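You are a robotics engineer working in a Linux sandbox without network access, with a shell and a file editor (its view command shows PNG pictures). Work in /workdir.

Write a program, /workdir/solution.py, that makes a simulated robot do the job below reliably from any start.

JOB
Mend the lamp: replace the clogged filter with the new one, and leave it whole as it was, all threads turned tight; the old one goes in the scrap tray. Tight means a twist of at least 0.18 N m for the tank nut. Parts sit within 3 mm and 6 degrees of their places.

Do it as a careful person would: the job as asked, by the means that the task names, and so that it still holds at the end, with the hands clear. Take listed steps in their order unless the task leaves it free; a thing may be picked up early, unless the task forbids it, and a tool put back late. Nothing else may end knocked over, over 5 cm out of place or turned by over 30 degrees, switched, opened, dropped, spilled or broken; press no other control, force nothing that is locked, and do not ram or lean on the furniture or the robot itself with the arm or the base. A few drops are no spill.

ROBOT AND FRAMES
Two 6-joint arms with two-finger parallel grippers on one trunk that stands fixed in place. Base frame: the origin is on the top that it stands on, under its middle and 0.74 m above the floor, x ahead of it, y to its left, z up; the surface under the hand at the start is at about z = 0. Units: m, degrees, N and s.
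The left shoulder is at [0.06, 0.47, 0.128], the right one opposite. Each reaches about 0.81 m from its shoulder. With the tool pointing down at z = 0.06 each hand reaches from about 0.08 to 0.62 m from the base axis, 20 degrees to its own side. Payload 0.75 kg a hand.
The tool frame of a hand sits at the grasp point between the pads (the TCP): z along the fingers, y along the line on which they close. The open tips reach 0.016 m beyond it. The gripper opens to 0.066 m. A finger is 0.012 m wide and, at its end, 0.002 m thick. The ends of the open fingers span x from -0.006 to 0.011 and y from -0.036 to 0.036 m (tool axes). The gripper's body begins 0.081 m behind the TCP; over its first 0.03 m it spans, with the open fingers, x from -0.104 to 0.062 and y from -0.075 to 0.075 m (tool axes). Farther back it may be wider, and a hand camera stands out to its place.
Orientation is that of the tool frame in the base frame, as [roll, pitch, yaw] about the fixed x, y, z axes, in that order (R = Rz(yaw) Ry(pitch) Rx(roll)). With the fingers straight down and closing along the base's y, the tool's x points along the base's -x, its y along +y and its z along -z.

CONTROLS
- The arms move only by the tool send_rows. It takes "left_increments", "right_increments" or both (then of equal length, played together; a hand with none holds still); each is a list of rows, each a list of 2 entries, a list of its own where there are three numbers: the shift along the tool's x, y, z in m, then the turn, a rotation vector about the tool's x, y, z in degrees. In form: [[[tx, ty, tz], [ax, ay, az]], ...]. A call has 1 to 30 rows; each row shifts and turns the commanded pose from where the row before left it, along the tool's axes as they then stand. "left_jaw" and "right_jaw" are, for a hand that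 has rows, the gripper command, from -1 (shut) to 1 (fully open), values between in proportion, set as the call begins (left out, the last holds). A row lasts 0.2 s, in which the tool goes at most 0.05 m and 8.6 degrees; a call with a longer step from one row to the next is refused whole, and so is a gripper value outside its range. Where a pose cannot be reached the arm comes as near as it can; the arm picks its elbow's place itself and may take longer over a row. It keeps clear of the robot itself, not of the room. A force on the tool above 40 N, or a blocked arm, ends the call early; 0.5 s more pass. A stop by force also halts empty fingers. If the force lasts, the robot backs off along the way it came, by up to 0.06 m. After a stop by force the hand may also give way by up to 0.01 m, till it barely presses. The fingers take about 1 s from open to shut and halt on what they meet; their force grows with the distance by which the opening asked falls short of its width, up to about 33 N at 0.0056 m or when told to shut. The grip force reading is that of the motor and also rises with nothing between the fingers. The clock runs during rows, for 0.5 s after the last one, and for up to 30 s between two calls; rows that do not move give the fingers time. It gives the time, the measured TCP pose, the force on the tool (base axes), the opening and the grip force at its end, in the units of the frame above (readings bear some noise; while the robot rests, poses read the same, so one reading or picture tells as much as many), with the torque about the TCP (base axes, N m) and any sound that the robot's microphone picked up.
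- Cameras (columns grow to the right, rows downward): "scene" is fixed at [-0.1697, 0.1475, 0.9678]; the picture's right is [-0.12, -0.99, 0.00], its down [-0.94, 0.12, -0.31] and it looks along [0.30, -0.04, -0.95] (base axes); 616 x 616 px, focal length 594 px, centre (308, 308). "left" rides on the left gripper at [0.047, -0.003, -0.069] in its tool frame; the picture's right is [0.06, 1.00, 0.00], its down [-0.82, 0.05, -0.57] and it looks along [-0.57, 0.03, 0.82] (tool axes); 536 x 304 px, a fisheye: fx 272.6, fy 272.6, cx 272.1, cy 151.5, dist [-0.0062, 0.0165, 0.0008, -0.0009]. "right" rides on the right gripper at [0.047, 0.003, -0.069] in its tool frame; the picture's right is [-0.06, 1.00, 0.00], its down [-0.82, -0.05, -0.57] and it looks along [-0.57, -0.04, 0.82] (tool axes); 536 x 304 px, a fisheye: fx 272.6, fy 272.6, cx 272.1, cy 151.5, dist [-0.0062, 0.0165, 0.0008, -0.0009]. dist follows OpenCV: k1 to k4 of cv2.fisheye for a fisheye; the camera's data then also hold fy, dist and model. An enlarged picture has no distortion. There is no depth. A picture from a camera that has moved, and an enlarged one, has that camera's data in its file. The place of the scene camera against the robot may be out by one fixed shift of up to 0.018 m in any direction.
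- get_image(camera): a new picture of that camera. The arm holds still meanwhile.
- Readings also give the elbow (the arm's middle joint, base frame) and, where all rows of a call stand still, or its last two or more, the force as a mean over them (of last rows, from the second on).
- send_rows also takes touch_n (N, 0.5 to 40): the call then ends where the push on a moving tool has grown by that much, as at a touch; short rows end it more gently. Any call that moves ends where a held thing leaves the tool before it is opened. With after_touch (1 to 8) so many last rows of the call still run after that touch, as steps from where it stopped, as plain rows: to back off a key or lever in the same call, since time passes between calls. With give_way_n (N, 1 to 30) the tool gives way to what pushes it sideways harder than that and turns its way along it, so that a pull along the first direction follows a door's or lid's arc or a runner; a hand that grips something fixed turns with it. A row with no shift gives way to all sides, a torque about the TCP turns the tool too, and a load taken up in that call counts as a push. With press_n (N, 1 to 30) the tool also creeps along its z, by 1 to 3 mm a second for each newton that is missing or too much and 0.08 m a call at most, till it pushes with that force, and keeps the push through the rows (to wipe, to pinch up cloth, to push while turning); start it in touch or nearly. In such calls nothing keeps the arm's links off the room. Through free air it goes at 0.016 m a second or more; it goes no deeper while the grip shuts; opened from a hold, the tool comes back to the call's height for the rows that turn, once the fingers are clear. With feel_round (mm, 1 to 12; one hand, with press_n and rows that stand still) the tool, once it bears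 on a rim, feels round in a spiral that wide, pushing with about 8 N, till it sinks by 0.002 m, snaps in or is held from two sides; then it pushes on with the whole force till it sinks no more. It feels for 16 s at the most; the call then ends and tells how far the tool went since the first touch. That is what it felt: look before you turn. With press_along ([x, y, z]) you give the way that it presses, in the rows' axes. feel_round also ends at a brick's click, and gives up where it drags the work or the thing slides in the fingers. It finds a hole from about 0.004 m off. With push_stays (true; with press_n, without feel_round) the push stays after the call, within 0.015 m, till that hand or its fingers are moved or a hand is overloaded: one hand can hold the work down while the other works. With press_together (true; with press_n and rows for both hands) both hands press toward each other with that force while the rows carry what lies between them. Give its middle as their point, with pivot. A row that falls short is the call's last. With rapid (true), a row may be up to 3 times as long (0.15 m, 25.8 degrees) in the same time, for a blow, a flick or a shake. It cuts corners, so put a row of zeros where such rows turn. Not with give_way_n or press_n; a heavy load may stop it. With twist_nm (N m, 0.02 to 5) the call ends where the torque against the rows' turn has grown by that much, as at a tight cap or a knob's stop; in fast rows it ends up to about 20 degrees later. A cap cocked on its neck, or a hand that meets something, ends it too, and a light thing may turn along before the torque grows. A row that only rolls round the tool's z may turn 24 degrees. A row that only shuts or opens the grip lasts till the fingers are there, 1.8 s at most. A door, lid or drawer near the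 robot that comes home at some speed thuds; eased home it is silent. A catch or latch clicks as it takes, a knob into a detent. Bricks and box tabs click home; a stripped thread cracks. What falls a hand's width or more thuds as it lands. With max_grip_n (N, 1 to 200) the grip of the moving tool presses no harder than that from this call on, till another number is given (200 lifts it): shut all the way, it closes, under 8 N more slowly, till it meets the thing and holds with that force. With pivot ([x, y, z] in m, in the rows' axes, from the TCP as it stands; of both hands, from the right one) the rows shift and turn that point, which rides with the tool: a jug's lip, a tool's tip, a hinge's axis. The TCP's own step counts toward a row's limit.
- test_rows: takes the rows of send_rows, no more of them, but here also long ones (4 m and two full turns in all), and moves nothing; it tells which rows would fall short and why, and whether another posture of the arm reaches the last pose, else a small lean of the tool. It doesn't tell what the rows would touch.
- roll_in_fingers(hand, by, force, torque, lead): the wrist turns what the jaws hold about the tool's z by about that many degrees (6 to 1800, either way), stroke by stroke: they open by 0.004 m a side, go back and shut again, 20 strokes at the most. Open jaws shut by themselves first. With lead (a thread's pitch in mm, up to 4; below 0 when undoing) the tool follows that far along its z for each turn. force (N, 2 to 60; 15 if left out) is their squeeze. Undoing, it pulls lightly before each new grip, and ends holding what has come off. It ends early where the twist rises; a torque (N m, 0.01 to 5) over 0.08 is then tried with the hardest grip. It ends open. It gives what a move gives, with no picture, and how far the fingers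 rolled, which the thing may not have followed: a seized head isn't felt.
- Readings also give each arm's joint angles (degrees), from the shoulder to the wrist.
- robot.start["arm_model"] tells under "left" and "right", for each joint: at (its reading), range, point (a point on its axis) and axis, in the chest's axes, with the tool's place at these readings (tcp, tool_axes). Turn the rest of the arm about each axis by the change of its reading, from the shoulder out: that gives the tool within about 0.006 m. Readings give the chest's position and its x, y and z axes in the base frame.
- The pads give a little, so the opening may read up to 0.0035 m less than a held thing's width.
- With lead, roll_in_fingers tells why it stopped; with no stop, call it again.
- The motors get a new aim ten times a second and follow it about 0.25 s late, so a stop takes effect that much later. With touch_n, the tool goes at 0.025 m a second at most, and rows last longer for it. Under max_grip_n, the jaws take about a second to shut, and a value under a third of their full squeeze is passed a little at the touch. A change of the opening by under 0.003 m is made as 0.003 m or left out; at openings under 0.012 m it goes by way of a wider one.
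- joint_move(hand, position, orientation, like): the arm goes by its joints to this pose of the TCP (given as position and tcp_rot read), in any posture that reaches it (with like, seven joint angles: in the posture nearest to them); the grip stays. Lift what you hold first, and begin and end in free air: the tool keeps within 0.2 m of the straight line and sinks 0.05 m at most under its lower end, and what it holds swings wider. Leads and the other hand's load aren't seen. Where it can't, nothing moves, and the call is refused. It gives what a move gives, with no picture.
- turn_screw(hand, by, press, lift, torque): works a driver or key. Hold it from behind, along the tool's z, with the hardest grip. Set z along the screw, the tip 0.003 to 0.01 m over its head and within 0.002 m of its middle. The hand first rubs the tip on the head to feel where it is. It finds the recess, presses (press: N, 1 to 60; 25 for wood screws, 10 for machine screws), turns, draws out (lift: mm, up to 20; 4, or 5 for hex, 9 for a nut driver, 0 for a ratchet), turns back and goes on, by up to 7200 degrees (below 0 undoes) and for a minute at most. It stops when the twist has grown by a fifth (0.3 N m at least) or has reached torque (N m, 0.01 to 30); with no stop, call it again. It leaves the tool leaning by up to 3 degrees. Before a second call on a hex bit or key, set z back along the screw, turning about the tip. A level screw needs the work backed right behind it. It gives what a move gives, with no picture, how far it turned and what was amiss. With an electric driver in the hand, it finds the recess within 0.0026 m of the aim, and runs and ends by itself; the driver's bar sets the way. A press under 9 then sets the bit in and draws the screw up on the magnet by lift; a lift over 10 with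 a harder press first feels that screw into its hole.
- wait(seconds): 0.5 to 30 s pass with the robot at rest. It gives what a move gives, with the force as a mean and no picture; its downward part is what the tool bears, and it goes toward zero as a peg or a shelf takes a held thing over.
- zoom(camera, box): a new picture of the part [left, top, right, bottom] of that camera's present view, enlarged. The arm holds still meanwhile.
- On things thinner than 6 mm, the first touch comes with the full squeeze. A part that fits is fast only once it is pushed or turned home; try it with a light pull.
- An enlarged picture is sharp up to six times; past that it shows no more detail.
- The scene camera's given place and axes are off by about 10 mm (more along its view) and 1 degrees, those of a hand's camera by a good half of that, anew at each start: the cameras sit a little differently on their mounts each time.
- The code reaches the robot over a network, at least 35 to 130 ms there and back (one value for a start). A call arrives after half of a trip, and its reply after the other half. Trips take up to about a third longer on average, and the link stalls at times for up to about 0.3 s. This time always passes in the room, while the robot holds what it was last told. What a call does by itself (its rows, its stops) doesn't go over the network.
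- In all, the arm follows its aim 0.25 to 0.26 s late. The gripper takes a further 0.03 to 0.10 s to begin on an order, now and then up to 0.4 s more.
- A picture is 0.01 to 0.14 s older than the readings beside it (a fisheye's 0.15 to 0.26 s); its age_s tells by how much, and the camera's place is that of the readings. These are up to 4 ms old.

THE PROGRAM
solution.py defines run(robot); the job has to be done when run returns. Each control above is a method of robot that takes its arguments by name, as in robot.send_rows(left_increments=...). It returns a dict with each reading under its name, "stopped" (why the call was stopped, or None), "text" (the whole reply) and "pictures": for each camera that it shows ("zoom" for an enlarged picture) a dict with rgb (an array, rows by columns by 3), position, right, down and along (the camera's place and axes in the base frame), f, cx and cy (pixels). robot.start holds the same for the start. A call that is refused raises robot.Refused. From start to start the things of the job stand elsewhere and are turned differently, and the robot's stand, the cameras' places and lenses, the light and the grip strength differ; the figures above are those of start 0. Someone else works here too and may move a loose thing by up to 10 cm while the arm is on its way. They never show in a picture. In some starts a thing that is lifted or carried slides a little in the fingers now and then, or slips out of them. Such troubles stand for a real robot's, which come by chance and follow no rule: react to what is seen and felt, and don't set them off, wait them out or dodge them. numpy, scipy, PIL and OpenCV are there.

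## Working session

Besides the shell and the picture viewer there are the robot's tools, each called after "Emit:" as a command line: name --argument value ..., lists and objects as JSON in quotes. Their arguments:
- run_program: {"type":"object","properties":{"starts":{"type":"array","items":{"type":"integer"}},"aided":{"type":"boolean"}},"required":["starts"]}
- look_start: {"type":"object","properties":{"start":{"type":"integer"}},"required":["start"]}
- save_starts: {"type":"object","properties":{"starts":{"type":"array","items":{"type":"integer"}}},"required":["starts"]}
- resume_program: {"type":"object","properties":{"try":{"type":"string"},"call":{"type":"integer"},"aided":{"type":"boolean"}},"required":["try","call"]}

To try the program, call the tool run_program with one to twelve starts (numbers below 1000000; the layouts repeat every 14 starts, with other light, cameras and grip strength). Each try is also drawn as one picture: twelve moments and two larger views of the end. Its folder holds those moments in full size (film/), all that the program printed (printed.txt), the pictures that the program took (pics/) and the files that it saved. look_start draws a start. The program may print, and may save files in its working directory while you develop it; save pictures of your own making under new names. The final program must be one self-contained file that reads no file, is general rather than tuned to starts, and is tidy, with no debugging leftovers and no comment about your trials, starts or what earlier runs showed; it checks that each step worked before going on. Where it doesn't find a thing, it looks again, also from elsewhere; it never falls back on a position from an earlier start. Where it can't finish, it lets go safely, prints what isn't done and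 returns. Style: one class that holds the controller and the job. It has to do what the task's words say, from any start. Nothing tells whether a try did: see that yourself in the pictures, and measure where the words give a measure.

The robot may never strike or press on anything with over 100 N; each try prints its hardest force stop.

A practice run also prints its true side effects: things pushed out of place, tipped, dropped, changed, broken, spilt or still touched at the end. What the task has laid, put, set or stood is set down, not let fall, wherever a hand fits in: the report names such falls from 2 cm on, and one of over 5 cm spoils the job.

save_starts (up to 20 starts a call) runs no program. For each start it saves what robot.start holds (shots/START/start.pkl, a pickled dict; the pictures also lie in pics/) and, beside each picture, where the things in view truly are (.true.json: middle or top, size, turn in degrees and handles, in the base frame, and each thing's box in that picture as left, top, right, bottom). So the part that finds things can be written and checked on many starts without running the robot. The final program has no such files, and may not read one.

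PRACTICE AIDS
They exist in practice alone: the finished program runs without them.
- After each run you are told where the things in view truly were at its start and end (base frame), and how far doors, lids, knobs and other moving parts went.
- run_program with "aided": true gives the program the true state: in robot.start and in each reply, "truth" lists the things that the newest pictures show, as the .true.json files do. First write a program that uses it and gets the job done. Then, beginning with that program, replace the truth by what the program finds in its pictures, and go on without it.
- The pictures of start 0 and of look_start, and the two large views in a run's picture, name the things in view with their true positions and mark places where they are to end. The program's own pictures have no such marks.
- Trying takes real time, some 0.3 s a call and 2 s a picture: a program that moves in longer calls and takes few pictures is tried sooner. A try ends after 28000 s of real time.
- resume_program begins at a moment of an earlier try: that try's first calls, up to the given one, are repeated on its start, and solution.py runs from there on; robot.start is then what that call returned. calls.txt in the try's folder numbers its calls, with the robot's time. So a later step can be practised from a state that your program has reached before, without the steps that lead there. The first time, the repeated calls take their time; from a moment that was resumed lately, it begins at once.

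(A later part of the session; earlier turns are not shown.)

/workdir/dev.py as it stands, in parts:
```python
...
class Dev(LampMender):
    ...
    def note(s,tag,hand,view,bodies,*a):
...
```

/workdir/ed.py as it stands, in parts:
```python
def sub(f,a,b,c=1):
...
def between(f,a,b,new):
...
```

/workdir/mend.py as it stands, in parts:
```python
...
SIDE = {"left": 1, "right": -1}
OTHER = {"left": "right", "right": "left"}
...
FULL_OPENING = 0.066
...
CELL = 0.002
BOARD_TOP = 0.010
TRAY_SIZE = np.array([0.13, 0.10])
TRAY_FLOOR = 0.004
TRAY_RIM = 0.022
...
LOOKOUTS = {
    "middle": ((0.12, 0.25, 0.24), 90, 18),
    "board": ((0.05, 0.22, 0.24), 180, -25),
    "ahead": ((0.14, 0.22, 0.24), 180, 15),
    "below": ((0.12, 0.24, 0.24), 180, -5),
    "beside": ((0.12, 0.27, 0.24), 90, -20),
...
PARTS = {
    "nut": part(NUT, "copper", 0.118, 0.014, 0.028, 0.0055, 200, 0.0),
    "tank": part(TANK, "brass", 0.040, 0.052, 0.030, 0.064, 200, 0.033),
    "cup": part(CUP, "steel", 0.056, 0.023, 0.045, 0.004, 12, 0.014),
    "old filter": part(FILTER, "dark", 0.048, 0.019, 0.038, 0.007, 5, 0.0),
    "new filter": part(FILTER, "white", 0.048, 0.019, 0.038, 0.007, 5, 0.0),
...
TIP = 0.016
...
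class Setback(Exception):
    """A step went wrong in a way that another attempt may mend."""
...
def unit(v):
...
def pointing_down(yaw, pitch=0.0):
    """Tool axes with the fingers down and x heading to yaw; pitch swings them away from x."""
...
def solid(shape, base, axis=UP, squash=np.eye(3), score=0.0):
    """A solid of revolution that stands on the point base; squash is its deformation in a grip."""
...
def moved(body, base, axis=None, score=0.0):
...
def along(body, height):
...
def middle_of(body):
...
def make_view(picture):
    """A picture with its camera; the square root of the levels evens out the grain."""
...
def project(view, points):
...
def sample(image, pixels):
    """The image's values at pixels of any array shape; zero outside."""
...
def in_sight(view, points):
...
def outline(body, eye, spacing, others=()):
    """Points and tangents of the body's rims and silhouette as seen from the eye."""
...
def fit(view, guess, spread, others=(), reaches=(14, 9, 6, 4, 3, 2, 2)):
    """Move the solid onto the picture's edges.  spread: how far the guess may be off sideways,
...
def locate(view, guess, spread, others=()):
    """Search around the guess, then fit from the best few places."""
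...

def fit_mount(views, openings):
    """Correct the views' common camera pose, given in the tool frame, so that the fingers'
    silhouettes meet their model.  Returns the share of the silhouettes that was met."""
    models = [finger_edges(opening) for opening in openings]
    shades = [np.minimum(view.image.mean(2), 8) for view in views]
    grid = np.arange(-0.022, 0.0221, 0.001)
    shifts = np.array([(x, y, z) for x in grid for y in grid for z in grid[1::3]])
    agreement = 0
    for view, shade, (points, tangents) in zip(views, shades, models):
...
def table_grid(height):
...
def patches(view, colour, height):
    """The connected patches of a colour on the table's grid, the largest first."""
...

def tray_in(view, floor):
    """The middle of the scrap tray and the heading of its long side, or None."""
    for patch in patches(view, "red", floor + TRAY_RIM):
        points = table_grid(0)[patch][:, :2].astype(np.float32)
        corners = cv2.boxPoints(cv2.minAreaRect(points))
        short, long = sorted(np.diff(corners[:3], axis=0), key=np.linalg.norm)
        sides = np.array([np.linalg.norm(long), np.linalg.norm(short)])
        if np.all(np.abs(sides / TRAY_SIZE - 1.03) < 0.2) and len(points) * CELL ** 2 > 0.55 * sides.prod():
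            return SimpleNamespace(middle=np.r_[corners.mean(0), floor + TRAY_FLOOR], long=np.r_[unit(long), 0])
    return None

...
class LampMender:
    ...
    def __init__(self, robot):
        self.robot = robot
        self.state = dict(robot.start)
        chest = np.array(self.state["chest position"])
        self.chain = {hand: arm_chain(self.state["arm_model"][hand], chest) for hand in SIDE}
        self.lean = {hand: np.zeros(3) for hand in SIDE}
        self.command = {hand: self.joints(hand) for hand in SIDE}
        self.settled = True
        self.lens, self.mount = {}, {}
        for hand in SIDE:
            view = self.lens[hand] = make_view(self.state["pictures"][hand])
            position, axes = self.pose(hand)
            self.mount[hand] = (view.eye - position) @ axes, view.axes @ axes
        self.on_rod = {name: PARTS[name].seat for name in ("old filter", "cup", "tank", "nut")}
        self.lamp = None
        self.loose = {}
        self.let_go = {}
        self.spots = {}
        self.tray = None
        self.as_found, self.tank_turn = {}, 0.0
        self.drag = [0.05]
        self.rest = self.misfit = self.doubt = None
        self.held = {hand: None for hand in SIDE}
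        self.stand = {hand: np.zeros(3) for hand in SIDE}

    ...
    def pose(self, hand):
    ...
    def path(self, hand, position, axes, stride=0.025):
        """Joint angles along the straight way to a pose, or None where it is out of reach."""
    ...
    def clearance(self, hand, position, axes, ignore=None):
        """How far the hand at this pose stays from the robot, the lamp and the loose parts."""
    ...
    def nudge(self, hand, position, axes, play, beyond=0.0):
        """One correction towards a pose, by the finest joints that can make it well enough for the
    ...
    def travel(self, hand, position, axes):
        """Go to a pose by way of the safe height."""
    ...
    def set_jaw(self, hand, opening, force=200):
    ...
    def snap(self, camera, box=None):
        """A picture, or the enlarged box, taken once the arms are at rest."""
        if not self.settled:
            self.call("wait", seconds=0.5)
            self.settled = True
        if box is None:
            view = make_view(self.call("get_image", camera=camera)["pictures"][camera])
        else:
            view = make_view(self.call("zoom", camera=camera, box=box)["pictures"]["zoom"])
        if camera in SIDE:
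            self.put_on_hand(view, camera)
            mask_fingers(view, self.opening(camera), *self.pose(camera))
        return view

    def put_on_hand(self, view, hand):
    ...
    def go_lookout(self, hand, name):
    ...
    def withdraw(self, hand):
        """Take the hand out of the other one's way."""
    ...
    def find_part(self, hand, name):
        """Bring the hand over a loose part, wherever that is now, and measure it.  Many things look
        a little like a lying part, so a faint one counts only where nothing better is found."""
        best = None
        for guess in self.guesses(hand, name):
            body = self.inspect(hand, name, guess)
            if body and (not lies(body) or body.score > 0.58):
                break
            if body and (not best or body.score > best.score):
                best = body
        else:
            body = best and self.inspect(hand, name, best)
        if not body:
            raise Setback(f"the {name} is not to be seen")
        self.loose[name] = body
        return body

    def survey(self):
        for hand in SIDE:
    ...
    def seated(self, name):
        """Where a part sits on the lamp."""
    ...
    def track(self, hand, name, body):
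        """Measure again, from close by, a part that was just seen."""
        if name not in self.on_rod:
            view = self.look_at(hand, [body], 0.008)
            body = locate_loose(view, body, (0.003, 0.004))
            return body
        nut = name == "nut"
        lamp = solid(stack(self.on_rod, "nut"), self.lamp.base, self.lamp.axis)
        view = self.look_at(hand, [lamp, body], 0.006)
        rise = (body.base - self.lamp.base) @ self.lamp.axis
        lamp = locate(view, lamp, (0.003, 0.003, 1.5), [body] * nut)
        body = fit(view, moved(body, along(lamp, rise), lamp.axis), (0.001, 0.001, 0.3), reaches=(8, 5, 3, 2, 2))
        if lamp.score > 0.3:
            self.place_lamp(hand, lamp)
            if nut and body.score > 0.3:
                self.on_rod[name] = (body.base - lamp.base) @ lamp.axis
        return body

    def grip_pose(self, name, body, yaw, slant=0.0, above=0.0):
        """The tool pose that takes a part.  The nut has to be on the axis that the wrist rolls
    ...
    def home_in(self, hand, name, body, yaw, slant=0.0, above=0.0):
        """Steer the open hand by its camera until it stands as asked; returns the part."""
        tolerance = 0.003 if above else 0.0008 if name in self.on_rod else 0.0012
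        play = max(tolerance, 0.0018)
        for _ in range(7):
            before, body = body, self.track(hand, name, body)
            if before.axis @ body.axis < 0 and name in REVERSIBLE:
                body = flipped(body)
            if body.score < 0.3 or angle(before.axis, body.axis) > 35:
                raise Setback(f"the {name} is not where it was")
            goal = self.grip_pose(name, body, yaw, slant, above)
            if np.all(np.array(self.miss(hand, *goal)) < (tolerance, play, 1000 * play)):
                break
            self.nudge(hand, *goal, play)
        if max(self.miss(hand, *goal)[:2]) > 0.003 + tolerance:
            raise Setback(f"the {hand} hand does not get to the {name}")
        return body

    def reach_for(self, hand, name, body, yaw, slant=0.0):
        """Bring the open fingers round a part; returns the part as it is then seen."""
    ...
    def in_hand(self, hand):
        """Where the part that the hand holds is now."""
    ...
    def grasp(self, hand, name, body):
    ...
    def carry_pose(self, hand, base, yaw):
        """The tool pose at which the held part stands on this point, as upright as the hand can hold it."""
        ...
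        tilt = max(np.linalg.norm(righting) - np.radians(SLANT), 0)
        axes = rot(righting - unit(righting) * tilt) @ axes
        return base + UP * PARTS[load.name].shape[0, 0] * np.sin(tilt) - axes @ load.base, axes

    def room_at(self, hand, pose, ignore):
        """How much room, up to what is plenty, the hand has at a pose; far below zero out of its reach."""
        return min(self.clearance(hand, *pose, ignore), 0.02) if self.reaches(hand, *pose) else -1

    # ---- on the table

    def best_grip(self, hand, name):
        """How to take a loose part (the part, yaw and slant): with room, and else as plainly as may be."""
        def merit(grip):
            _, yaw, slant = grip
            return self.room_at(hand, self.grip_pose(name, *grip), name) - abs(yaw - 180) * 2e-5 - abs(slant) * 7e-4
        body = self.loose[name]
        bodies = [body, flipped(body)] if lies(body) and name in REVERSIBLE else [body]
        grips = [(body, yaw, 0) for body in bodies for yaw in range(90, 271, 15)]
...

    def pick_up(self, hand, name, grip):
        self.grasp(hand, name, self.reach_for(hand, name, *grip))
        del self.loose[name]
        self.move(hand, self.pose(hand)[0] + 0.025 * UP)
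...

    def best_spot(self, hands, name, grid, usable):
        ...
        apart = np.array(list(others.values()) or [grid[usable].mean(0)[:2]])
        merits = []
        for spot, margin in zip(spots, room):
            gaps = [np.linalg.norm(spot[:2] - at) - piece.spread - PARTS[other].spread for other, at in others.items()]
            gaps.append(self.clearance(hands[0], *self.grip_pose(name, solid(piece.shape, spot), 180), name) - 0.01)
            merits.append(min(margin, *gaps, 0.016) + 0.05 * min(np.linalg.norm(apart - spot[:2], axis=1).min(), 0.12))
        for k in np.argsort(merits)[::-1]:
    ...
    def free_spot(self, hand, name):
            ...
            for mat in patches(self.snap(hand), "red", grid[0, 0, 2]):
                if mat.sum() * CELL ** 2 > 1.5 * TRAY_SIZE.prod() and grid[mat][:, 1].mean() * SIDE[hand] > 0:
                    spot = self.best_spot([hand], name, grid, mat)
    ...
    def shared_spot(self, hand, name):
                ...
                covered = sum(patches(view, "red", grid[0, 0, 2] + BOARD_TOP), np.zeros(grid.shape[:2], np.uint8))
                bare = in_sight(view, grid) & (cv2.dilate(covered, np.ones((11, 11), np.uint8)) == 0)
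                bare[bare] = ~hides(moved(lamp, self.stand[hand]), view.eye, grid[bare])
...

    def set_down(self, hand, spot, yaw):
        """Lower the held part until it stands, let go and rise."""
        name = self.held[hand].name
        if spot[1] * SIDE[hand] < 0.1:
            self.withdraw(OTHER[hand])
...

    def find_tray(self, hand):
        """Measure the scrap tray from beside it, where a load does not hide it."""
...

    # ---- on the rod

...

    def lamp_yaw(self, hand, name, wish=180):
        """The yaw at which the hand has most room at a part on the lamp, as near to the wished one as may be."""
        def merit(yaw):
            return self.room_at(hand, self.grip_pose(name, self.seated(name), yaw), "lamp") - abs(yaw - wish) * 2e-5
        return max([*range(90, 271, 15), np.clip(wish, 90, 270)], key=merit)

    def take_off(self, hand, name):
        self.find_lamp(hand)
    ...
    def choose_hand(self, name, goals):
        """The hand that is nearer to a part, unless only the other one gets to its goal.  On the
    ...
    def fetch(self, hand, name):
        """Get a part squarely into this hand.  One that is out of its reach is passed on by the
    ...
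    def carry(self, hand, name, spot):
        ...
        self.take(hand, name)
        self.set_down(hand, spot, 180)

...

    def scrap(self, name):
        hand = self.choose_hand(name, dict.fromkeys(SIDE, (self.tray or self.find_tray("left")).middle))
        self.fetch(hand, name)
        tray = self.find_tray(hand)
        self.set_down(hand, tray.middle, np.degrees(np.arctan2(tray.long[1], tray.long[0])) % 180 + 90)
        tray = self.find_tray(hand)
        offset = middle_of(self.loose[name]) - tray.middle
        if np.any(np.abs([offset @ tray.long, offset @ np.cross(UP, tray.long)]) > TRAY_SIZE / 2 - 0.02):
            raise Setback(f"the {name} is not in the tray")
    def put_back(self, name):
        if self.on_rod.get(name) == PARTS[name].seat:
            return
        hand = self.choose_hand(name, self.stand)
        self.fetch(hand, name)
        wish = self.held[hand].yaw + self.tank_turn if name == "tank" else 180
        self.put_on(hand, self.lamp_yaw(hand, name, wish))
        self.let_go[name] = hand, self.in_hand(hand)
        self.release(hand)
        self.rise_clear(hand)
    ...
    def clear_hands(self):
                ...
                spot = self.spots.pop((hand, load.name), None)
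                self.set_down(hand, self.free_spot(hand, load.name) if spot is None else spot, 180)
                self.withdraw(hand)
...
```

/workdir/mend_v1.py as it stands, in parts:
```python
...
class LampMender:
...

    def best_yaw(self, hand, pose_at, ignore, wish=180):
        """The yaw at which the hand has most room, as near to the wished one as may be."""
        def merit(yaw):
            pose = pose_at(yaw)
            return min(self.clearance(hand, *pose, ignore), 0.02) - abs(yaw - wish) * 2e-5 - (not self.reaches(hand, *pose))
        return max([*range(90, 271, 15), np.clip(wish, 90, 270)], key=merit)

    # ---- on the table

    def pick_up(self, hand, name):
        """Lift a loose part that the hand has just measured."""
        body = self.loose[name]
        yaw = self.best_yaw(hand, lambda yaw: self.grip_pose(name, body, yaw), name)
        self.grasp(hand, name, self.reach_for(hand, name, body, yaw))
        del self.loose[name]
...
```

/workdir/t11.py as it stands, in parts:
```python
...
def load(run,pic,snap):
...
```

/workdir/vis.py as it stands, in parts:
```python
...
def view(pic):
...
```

```bash
cd /workdir && cat > e1.py <<'E'
from ed import *
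# --- vision
between('c_vis.py','def tray_in(',None,'''def rim_of(patch):
    return cv2.convexHull(table_grid(0)[patch][:, :2].astype(np.float32))


def inset(rim, point):
    """How far inside the rim a point lies; below zero outside it."""
    return cv2.pointPolygonTest(rim, (float(point[0]), float(point[1])), True)


def tray_in(view, floor, share):
    """The middle of the scrap tray and the heading of its long side, or None.  This share of its
    border has to be in sight, since a piece of a half hidden board looks much the same."""
    for patch in patches(view, "red", floor + TRAY_RIM):
        border = (cv2.dilate(patch.astype(np.uint8), np.ones((7, 7), np.uint8)) > 0) & ~patch
        corners = cv2.boxPoints(cv2.minAreaRect(rim_of(patch)))
        short, long = sorted(np.diff(corners[:3], axis=0), key=np.linalg.norm)
        sides = np.array([np.linalg.norm(long), np.linalg.norm(short)])
        if (np.all(np.abs(sides / TRAY_SIZE - 1.03) < 0.2) and patch.sum() * CELL ** 2 > 0.55 * sides.prod()
                and in_sight(view, table_grid(floor + TRAY_RIM)[border]).mean() > share):
            return SimpleNamespace(middle=np.r_[corners.mean(0), floor + TRAY_FLOOR], long=np.r_[unit(long), 0])
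    return None


''')
sub('c_vis.py','def fit_mount(','''def mask_solid(view, body):
    pixels = project(view, outline(body, view.eye, 0.003)[0])
    cv2.fillConvexPoly(view.free, cv2.convexHull(np.round(pixels).astype(np.int32)), 0)


def fit_mount(''')
sub('d_ctl.py','''            self.put_on_hand(view, camera)
''','''            self.put_on_hand(view, camera)
            if box is None and self.held[camera]:
                mask_solid(view, self.in_hand(camera))
''')
sub('d_ctl.py','''        self.tray = None
''','''        self.rims, self.balked = [], []
''')
# --- finding
sub('e_job.py','''        self.loose[name] = body
        return body

    def survey''','''        rims = [rim_of(patch) for patch in patches(self.snap(hand), "red", self.stand[hand][2] + BOARD_TOP)]
        self.rims = [rim for rim in rims if inset(rim, middle_of(body)) < 0 or cv2.contourArea(rim) < BOARD_AREA]
        self.loose[name] = body
        return body

    def survey''')
sub('a_head.py','TRAY_SIZE =','BOARD_AREA = 0.02  # a red patch that is larger than this is a board\nTRAY_SIZE =')
sub('f_hold.py','1.5 * TRAY_SIZE.prod()','BOARD_AREA')
sub('e_job.py','''        body = fit(view, moved(body, along(lamp, rise), lamp.axis), (0.001, 0.001, 0.3), reaches=(8, 5, 3, 2, 2))
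''','''        guess = moved(body, along(lamp, rise), lamp.axis)
        body = fit(view, guess, (0.001, 0.001, 0.3), reaches=(8, 5, 3, 2, 2))
        if body.score < 0.4:
            body = max(body, locate(view, guess, (0.002, 0.002, 0.5)), key=lambda found: found.score)
''')
sub('e_job.py','''                break
            self.nudge(hand, *goal, play)
''','''                break
            if self.state[f"{hand}_force"][2] > 20 and self.pose(hand)[0][2] > goal[0][2] + 0.003:
                raise Setback(f"something is in the way at the {name}")
            self.nudge(hand, *goal, play)
''')
# --- holding
sub('f_hold.py','''    # ---- on the table
''','''    def best_yaw(self, hand, pose_at, ignore, wish=180):
        """The yaw whose pose leaves the hand most room, as near to the wished one as may be."""
        return max([*range(90, 271, 15), np.clip(wish, 90, 270)],
                   key=lambda yaw: self.room_at(hand, pose_at(yaw), ignore) - abs(yaw - wish) * 2e-5)

    # ---- on the table

    def room_at_rims(self, name, position, axes):
        """How far the fingertips, opened round a part, stay from the edges of the boards and the tray."""
        tips = [position + axes @ (x, side * (PARTS[name].width / 2 + 0.012), TIP)
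                for x in (-0.006, 0.011) for side in (1, -1)]
        return min([inset(rim, tip) * np.sign(inset(rim, np.mean(tips, 0))) - 0.012
                    for rim in self.rims for tip in tips if tip[2] < 0.04], default=1)
''')
sub('f_hold.py','''        """How to take a loose part (the part, yaw and slant): with room, and else as plainly as may be."""
        def merit(grip):
            _, yaw, slant = grip
            return self.room_at(hand, self.grip_pose(name, *grip), name) - abs(yaw - 180) * 2e-5 - abs(slant) * 7e-4
''','''        """How to take a loose part (the part, yaw and slant): with room, not in a way that has just
        failed, and else as plainly as may be."""
        def merit(grip):
            (_, yaw, slant), pose = grip, self.grip_pose(name, *grip)
            room = min(self.room_at(hand, pose, name), self.room_at_rims(name, *pose) + 0.01)
            failures = sum(abs(pose[1][:, 1] @ closing) > 0.8 for closing in self.balked)
            return room - 0.006 * failures - abs(yaw - 180) * 2e-5 - abs(slant) * 7e-4
''')
sub('f_hold.py','''        self.grasp(hand, name, self.reach_for(hand, name, *grip))
''','''        self.balked.append(self.grip_pose(name, *grip)[1][:, 1])
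        self.grasp(hand, name, self.reach_for(hand, name, *grip))
        self.balked.clear()
''')
sub('f_hold.py','''            gaps.append(self.clearance(hands[0], *self.grip_pose(name, solid(piece.shape, spot), 180), name) - 0.01)
''','''            gaps.append(max(self.clearance(hands[0], spot + position, axes, name) - 0.01 - abs(yaw - 180) * 1e-4
                            for yaw, (position, axes) in poses.items()))
''')
sub('f_hold.py','''        merits = []
''','''        poses = {yaw: self.grip_pose(name, solid(piece.shape, np.zeros(3)), yaw) for yaw in range(90, 271, 45)}
        merits = []
''')
sub('f_hold.py','np.ones((11, 11), np.uint8)','np.ones((25, 25), np.uint8)')
sub('f_hold.py','''    def set_down(self, hand, spot, yaw):
        """Lower the held part until it stands, let go and rise."""
        name = self.held[hand].name
''','''    def set_down(self, hand, spot, yaw=None):
        """Lower the held part until it stands, let go and rise."""
        name = self.held[hand].name
        yaw = yaw or self.best_yaw(hand, lambda heading: self.carry_pose(hand, spot, heading), name)
''')
between('f_hold.py','    def find_tray(','    # ---- on the rod','''    def find_tray(self):
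        for lookout in sorted(LOOKOUTS, key=lambda other: other != "ahead"):
            for hand in SIDE:
                self.withdraw(OTHER[hand])
                self.set_jaw(hand, FULL_OPENING)
                self.go_lookout(hand, lookout)
                tray = tray_in(self.snap(hand), self.stand[hand][2], 0.8)
                self.note("tray", hand, None, [], lookout, tray.middle * 1000 if tray else "none")
                if tray:
                    return tray
        raise Setback("the scrap tray is not to be seen")

    def measure_tray(self, hand, known):
        """Measure the scrap tray near its known place: from behind it or, past a load, from beside it."""
        self.withdraw(OTHER[hand])
        for back, aside in ((0.05, 0.17), (0.04, 0.11), (0.09, 0.17), (0.01, 0.17)):
            offset = (-back, aside * SIDE[hand], 0.24) if self.held[hand] else (-back - 0.02, 0, 0.22)
            self.travel(hand, known.middle + offset, pointing_down(180))
            tray = tray_in(self.snap(hand), self.stand[hand][2], 0.65)
            self.note("tray", hand, None, [], back, tray.middle * 1000 if tray else "none")
            if tray and np.linalg.norm(tray.middle - known.middle) < 0.12:
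                return tray
        raise Setback("the scrap tray is not where it was")

''')
between('f_hold.py','    def lamp_yaw(','    def take_off(','''    def lamp_yaw(self, hand, name, wish=180):
        return self.best_yaw(hand, lambda yaw: self.grip_pose(name, self.seated(name), yaw), "lamp", wish)

''')
# --- steps
sub('g_steps.py','self.set_down(hand, spot, 180)','self.set_down(hand, spot)')
sub('g_steps.py','if spot is None else spot, 180)','if spot is None else spot)')
between('g_steps.py','    def scrap(','        offset = middle_of(self.loose[name]) - tray.middle','''    def scrap(self, name):
        tray = self.find_tray()
        hand = self.choose_hand(name, dict.fromkeys(SIDE, tray.middle))
        self.fetch(hand, name)
        tray = self.measure_tray(hand, tray)
        self.set_down(hand, tray.middle, np.degrees(np.arctan2(tray.long[1], tray.long[0])) % 180 + 90)
        tray = self.measure_tray(hand, tray)
''')
sub('g_steps.py','''        if self.on_rod.get(name) == PARTS[name].seat:
            return
        hand = self.choose_hand(name, self.stand)
        self.fetch(hand, name)
        wish''','''        hand = self.choose_hand(name, self.stand)
        self.fetch(hand, name)
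        wish''')
sub('g_steps.py','''        self.let_go[name] = hand, self.in_hand(hand)
''','''        self.let_go[name], self.tank_turn = (hand, self.in_hand(hand)), 0.0
''')
E
python3 e1.py && tail -3 src/g_steps.py | cat -A | cut -c1-80; head -3 src/d_ctl.py; echo >> src/g_steps.py; sh build.sh && python3 lint.py; grep -n -B4 -A3 "the job$" mend.py; tail -6 mend.py
```

```text
            steps.pop(0)$
        self.persist(self.clear_hands)$
        print("Not done: " + "; ".join(step[0] for step in steps) + "." if steps
# ----------------------------------------------------------------------------------- the job

class LampMender:
undefined set()
undefined attrs set()
unused set()
long []
614-            return SimpleNamespace(middle=np.r_[corners.mean(0), floor + TRAY_FLOOR], long=np.r_[unit(long), 0])
615-    return None
616-
617-
618:# ----------------------------------------------------------------------------------- the job
619-
620-class LampMender:
621-    """The controller of both arms and the job that they do."""
        self.persist(self.clear_hands)
        print("Not done: " + "; ".join(step[0] for step in steps) + "." if steps else "The lamp is mended.")


def run(robot):
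    LampMender(robot).mend()
```

```bash
cd /workdir && cat > t13.py <<'E'
# tray detector on all saved full hand pictures (raw camera poses, fingers masked by darkness)
from t11 import *
import os,re
n=0;hits=[]
for d in sorted(glob.glob('runs/039_*')+glob.glob('runs/041_*')):
    out=[]
    for f in sorted(glob.glob(d+'/pics/*_left.json')+glob.glob(d+'/pics/*_right.json'))[2:40]:
        j=json.load(open(f));j['rgb']=np.array(Image.open(f[:-4]+'png').convert('RGB'));v=make_view(j)
        dark=(cv2.GaussianBlur(v.rgb,(0,0),1.5).max(2)<32).astype(np.uint8)
        v.free=cv2.erode(1-dark,np.ones((3,3),np.uint8),borderValue=0)
        t=tray_in(v,0,0.8);t2=tray_in(v,0,0)
        if t2: out.append('%s%s(%d,%d)'%(os.path.basename(f)[:5],'+' if t else '-',*(t2.middle[:2]*1000)))
    print(d[-3:],*out)
E
python3 t13.py | cut -c1-260
```

```text
120 036_r-(322,187) 051_l-(282,225) 347_r-(304,183) 414_r-(305,195) 474_l+(304,216) 477_l+(299,226) 527_l+(299,226) 541_l+(299,226)
121 472_l+(295,231) 475_l+(308,216) 528_l+(308,216) 541_l+(309,216)
122 030_l-(324,217) 050_l-(311,205) 414_l-(322,207) 553_l+(335,205) 556_l+(309,228) 606_l+(306,229) 619_l+(307,229)
123 032_l+(346,208) 453_l+(367,230) 456_l+(357,225) 518_l+(358,225) 532_l+(358,224)
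124 031_l-(308,221) 040_r+(278,169) 055_l-(292,233) 466_l+(315,237) 469_l+(301,255) 522_l+(300,256) 535_l+(300,255)
131 037_r+(221,124) 052_l+(268,207) 532_l+(279,209) 535_l+(257,221) 627_l+(255,221) 641_l+(255,221) 649_l-(81,187)
133 032_l-(297,185) 037_r+(315,151) 589_l+(304,182) 592_l+(312,176) 646_l+(312,176) 660_l+(313,176)
139 030_l+(315,153) 050_l-(296,155) 454_l-(300,156) 577_l+(317,164) 581_l+(311,182) 649_l+(310,183) 662_l+(310,183)
118 032_l-(303,217) 037_r+(289,166) 052_l-(295,224) 467_l+(305,228) 470_l+(295,246) 520_l+(294,247) 534_l+(294,247)
119 032_l-(306,185) 037_r+(318,153) 428_l-(306,185) 501_l+(304,186) 504_l+(313,181) 560_l+(313,180) 574_l+(312,181)
126 032_l+(314,170) 052_l-(289,167) 506_l+(300,183) 509_l-(305,183) 571_l-(304,183) 584_l-(305,184)
127 032_l+(329,172) 037_r+(320,131) 407_r-(325,134) 467_l+(321,169) 470_l-(313,176) 520_l-(312,177) 537_l+(330,172) 540_l+(314,176)
128 031_l-(310,196) 036_r+(322,169) 436_r-(316,133) 496_l+(312,196) 502_l-(310,199) 505_l+(294,202) 568_l+(292,202) 571_l-(310,198) 577_l+(297,174) 593_l+(15,267)
129 487_l+(294,251) 490_l+(314,240) 540_l+(313,241) 553_l+(313,241)
130 032_l+(321,161) 037_r+(325,138) 533_l+(322,182) 536_l+(320,191) 592_l+(321,191) 606_l+(321,191)
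132 032_l-(312,217) 041_r+(282,155) 056_l-(298,232) 505_l+(310,235) 508_l+(299,251) 577_l+(297,252) 590_l+(297,252)
137 032_l+(352,216) 465_l+(359,224) 468_l+(347,218) 514_l+(346,219) 527_l+(345,219)
138 032_l-(308,224) 037_r-(282,186) 052_l-(302,232) 1000_-(306,261) 1014_-(302,232) 1054_+(84,-287) 1096_-(302,231) 1107_-(281,186) 1118_-(309,221) 1149_+(316,233) 1171_+(310,235) 396_l-(303,231) 408_r-(281,188) 421_l-(308,219) 452_l+(317,233) 473_l+(310,234) 
```

```bash
cd /workdir && cat > t14.py <<'E'
from t11 import *
import os,re
T=[];B=[]
for d in sorted(glob.glob('runs/03[6-9]_*')+glob.glob('runs/041_*')):
    t=[];b=[]
    for f in sorted(glob.glob(d+'/pics/*_left.json')+glob.glob(d+'/pics/*_right.json'))[2:22]:
        j=json.load(open(f));j['rgb']=np.array(Image.open(f[:-4]+'png').convert('RGB'));v=make_view(j)
        dark=(cv2.GaussianBlur(v.rgb,(0,0),1.5).max(2)<32).astype(np.uint8)
        v.free=cv2.erode(1-dark,np.ones((3,3),np.uint8),borderValue=0)
        G=table_grid(0.022)
        for p in patches(v,'red',.022):
            if p.sum()*CELL**2<0.006: continue
            c=G[p].mean(0);rgb=sample(v.rgb,project(v,G[p])).astype(float)+4
            r=np.median(rgb[:,0]/rgb[:,1])
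            if np.linalg.norm(c-v.eye)>.5: continue
            (t if c[0]>.22 and .1<c[1]<.3 else b).append(r)
    print(d[-3:],'tray %.1f-%.1f'%(min(t),max(t)),'board %.1f-%.1f'%(min(b),max(b)),end=' | ')
E
python3 t14.py
```

```text
103 tray 1.7-2.0 board 1.5-1.8 | 105 tray 1.7-2.0 board 1.5-2.0 | 106 tray 1.7-2.0 board 1.5-2.0 | 109 tray 1.6-2.2 board 1.5-2.0 | 103 tray 1.7-2.0 board 1.5-1.8 | 107 tray 1.7-2.3 board 1.6-2.1 | 108 tray 1.7-2.1 board 1.5-2.0 | 109 tray 1.6-2.2 board 1.5-2.0 | 110 tray 1.7-2.0 board 1.5-2.0 | 111 tray 1.7-2.0 board 1.5-2.0 | 112 tray 1.7-2.1 board 1.5-2.0 | 113 tray 1.7-2.0 board 1.5-1.9 | 114 tray 1.6-2.0 board 1.5-2.0 | 115 tray 1.7-2.0 board 1.5-1.9 | 116 tray 1.7-2.2 board 1.5-2.1 | 117 tray 1.7-2.1 board 1.5-2.0 | 118 tray 2.0-2.9 board 1.5-2.1 | 119 tray 1.7-2.0 board 1.5-1.9 | 125 tray 1.7-2.2 board 1.5-1.9 | 126 tray 1.9-2.1 board 1.5-2.1 | 120 tray 1.7-2.0 board 1.5-2.0 | 121 tray 1.7-2.2 board 1.5-2.0 | 122 tray 1.7-2.0 board 1.6-2.0 | 123 tray 1.6-2.2 board 1.6-2.0 | 124 tray 1.7-2.2 board 1.5-2.0 | 131 tray 1.7-2.0 board 1.5-1.9 | 133 tray 1.7-2.1 board 1.5-2.1 | 139 tray 1.7-2.0 board 1.5-2.0 | 118 tray 1.7-2.3 board 1.5-2.1 | 119 tray 1.7-2.0 board 1.5-1.9 | 126 tray 1.7-2.1 board 1.5-2.1 | 127 tray 1.6-2.1 board 1.5-2.0 | 128 tray 1.6-1.8 board 1.5-1.8 | 129 tray 1.7-2.2 board 1.5-2.1 | 130 tray 1.7-2.0 board 1.5-2.0 | 132 tray 1.7-2.2 board 1.5-2.0 | 137 tray 1.6-2.1 board 1.5-2.0 | 138 tray 1.9-2.2 board 1.5-2.0 | 
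```

```bash
cd /workdir && ls && wc -l src/*.py mend.py dev.py solution.py && cat build.sh && ls runs | tail -15
```

```text
__pycache__
build.sh
clk.py
dev.py
dev_v1.py
dev_v2.py
devpart.py
e1.py
ed.py
lib.py
lint.py
m1.png
m2.png
m_cup.png
m_filt.png
m_nut.png
mend.py
mend_v1.py
mend_v2.py
mont.py
mot.py
pics
plot.py
runs
s_survey.py
shapes.py
shots
snap_ank_on.pkl
snap_bare.pkl
snap_cup_on.pkl
snap_free-20.pkl
snap_free-69.pkl
snap_nut-2.pkl
snap_nut-7.pkl
snap_off-20.pkl
snap_scrapped.pkl
snap_ter_on.pkl
solution.py
src
start0
t1.py
t10.py
t11.py
t12.py
t13.py
t14.py
t2.py
t3.pkl
t3.py
t4.py
t5.py
t6.py
t7.py
t8.py
t9.py
t_fault.py
t_main.py
t_res.py
vis.py
    97 src/a_head.py
   150 src/b_geom.py
   370 src/c_vis.py
   307 src/d_ctl.py
   240 src/e_job.py
   515 src/f_hold.py
   209 src/g_steps.py
     3 src/z_run.py
  1871 mend.py
  1975 dev.py
  1975 solution.py
  7712 total
cd /workdir
cat src/*.py | grep -v "self.note(" > mend.py
cat src/*.py devpart.py > dev.py
cp dev.py solution.py
039_start131
039_start133
039_start139
040_start131
041_start118
041_start119
041_start126
041_start127
041_start128
041_start129
041_start130
041_start132
041_start137
041_start138
042_start138
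```

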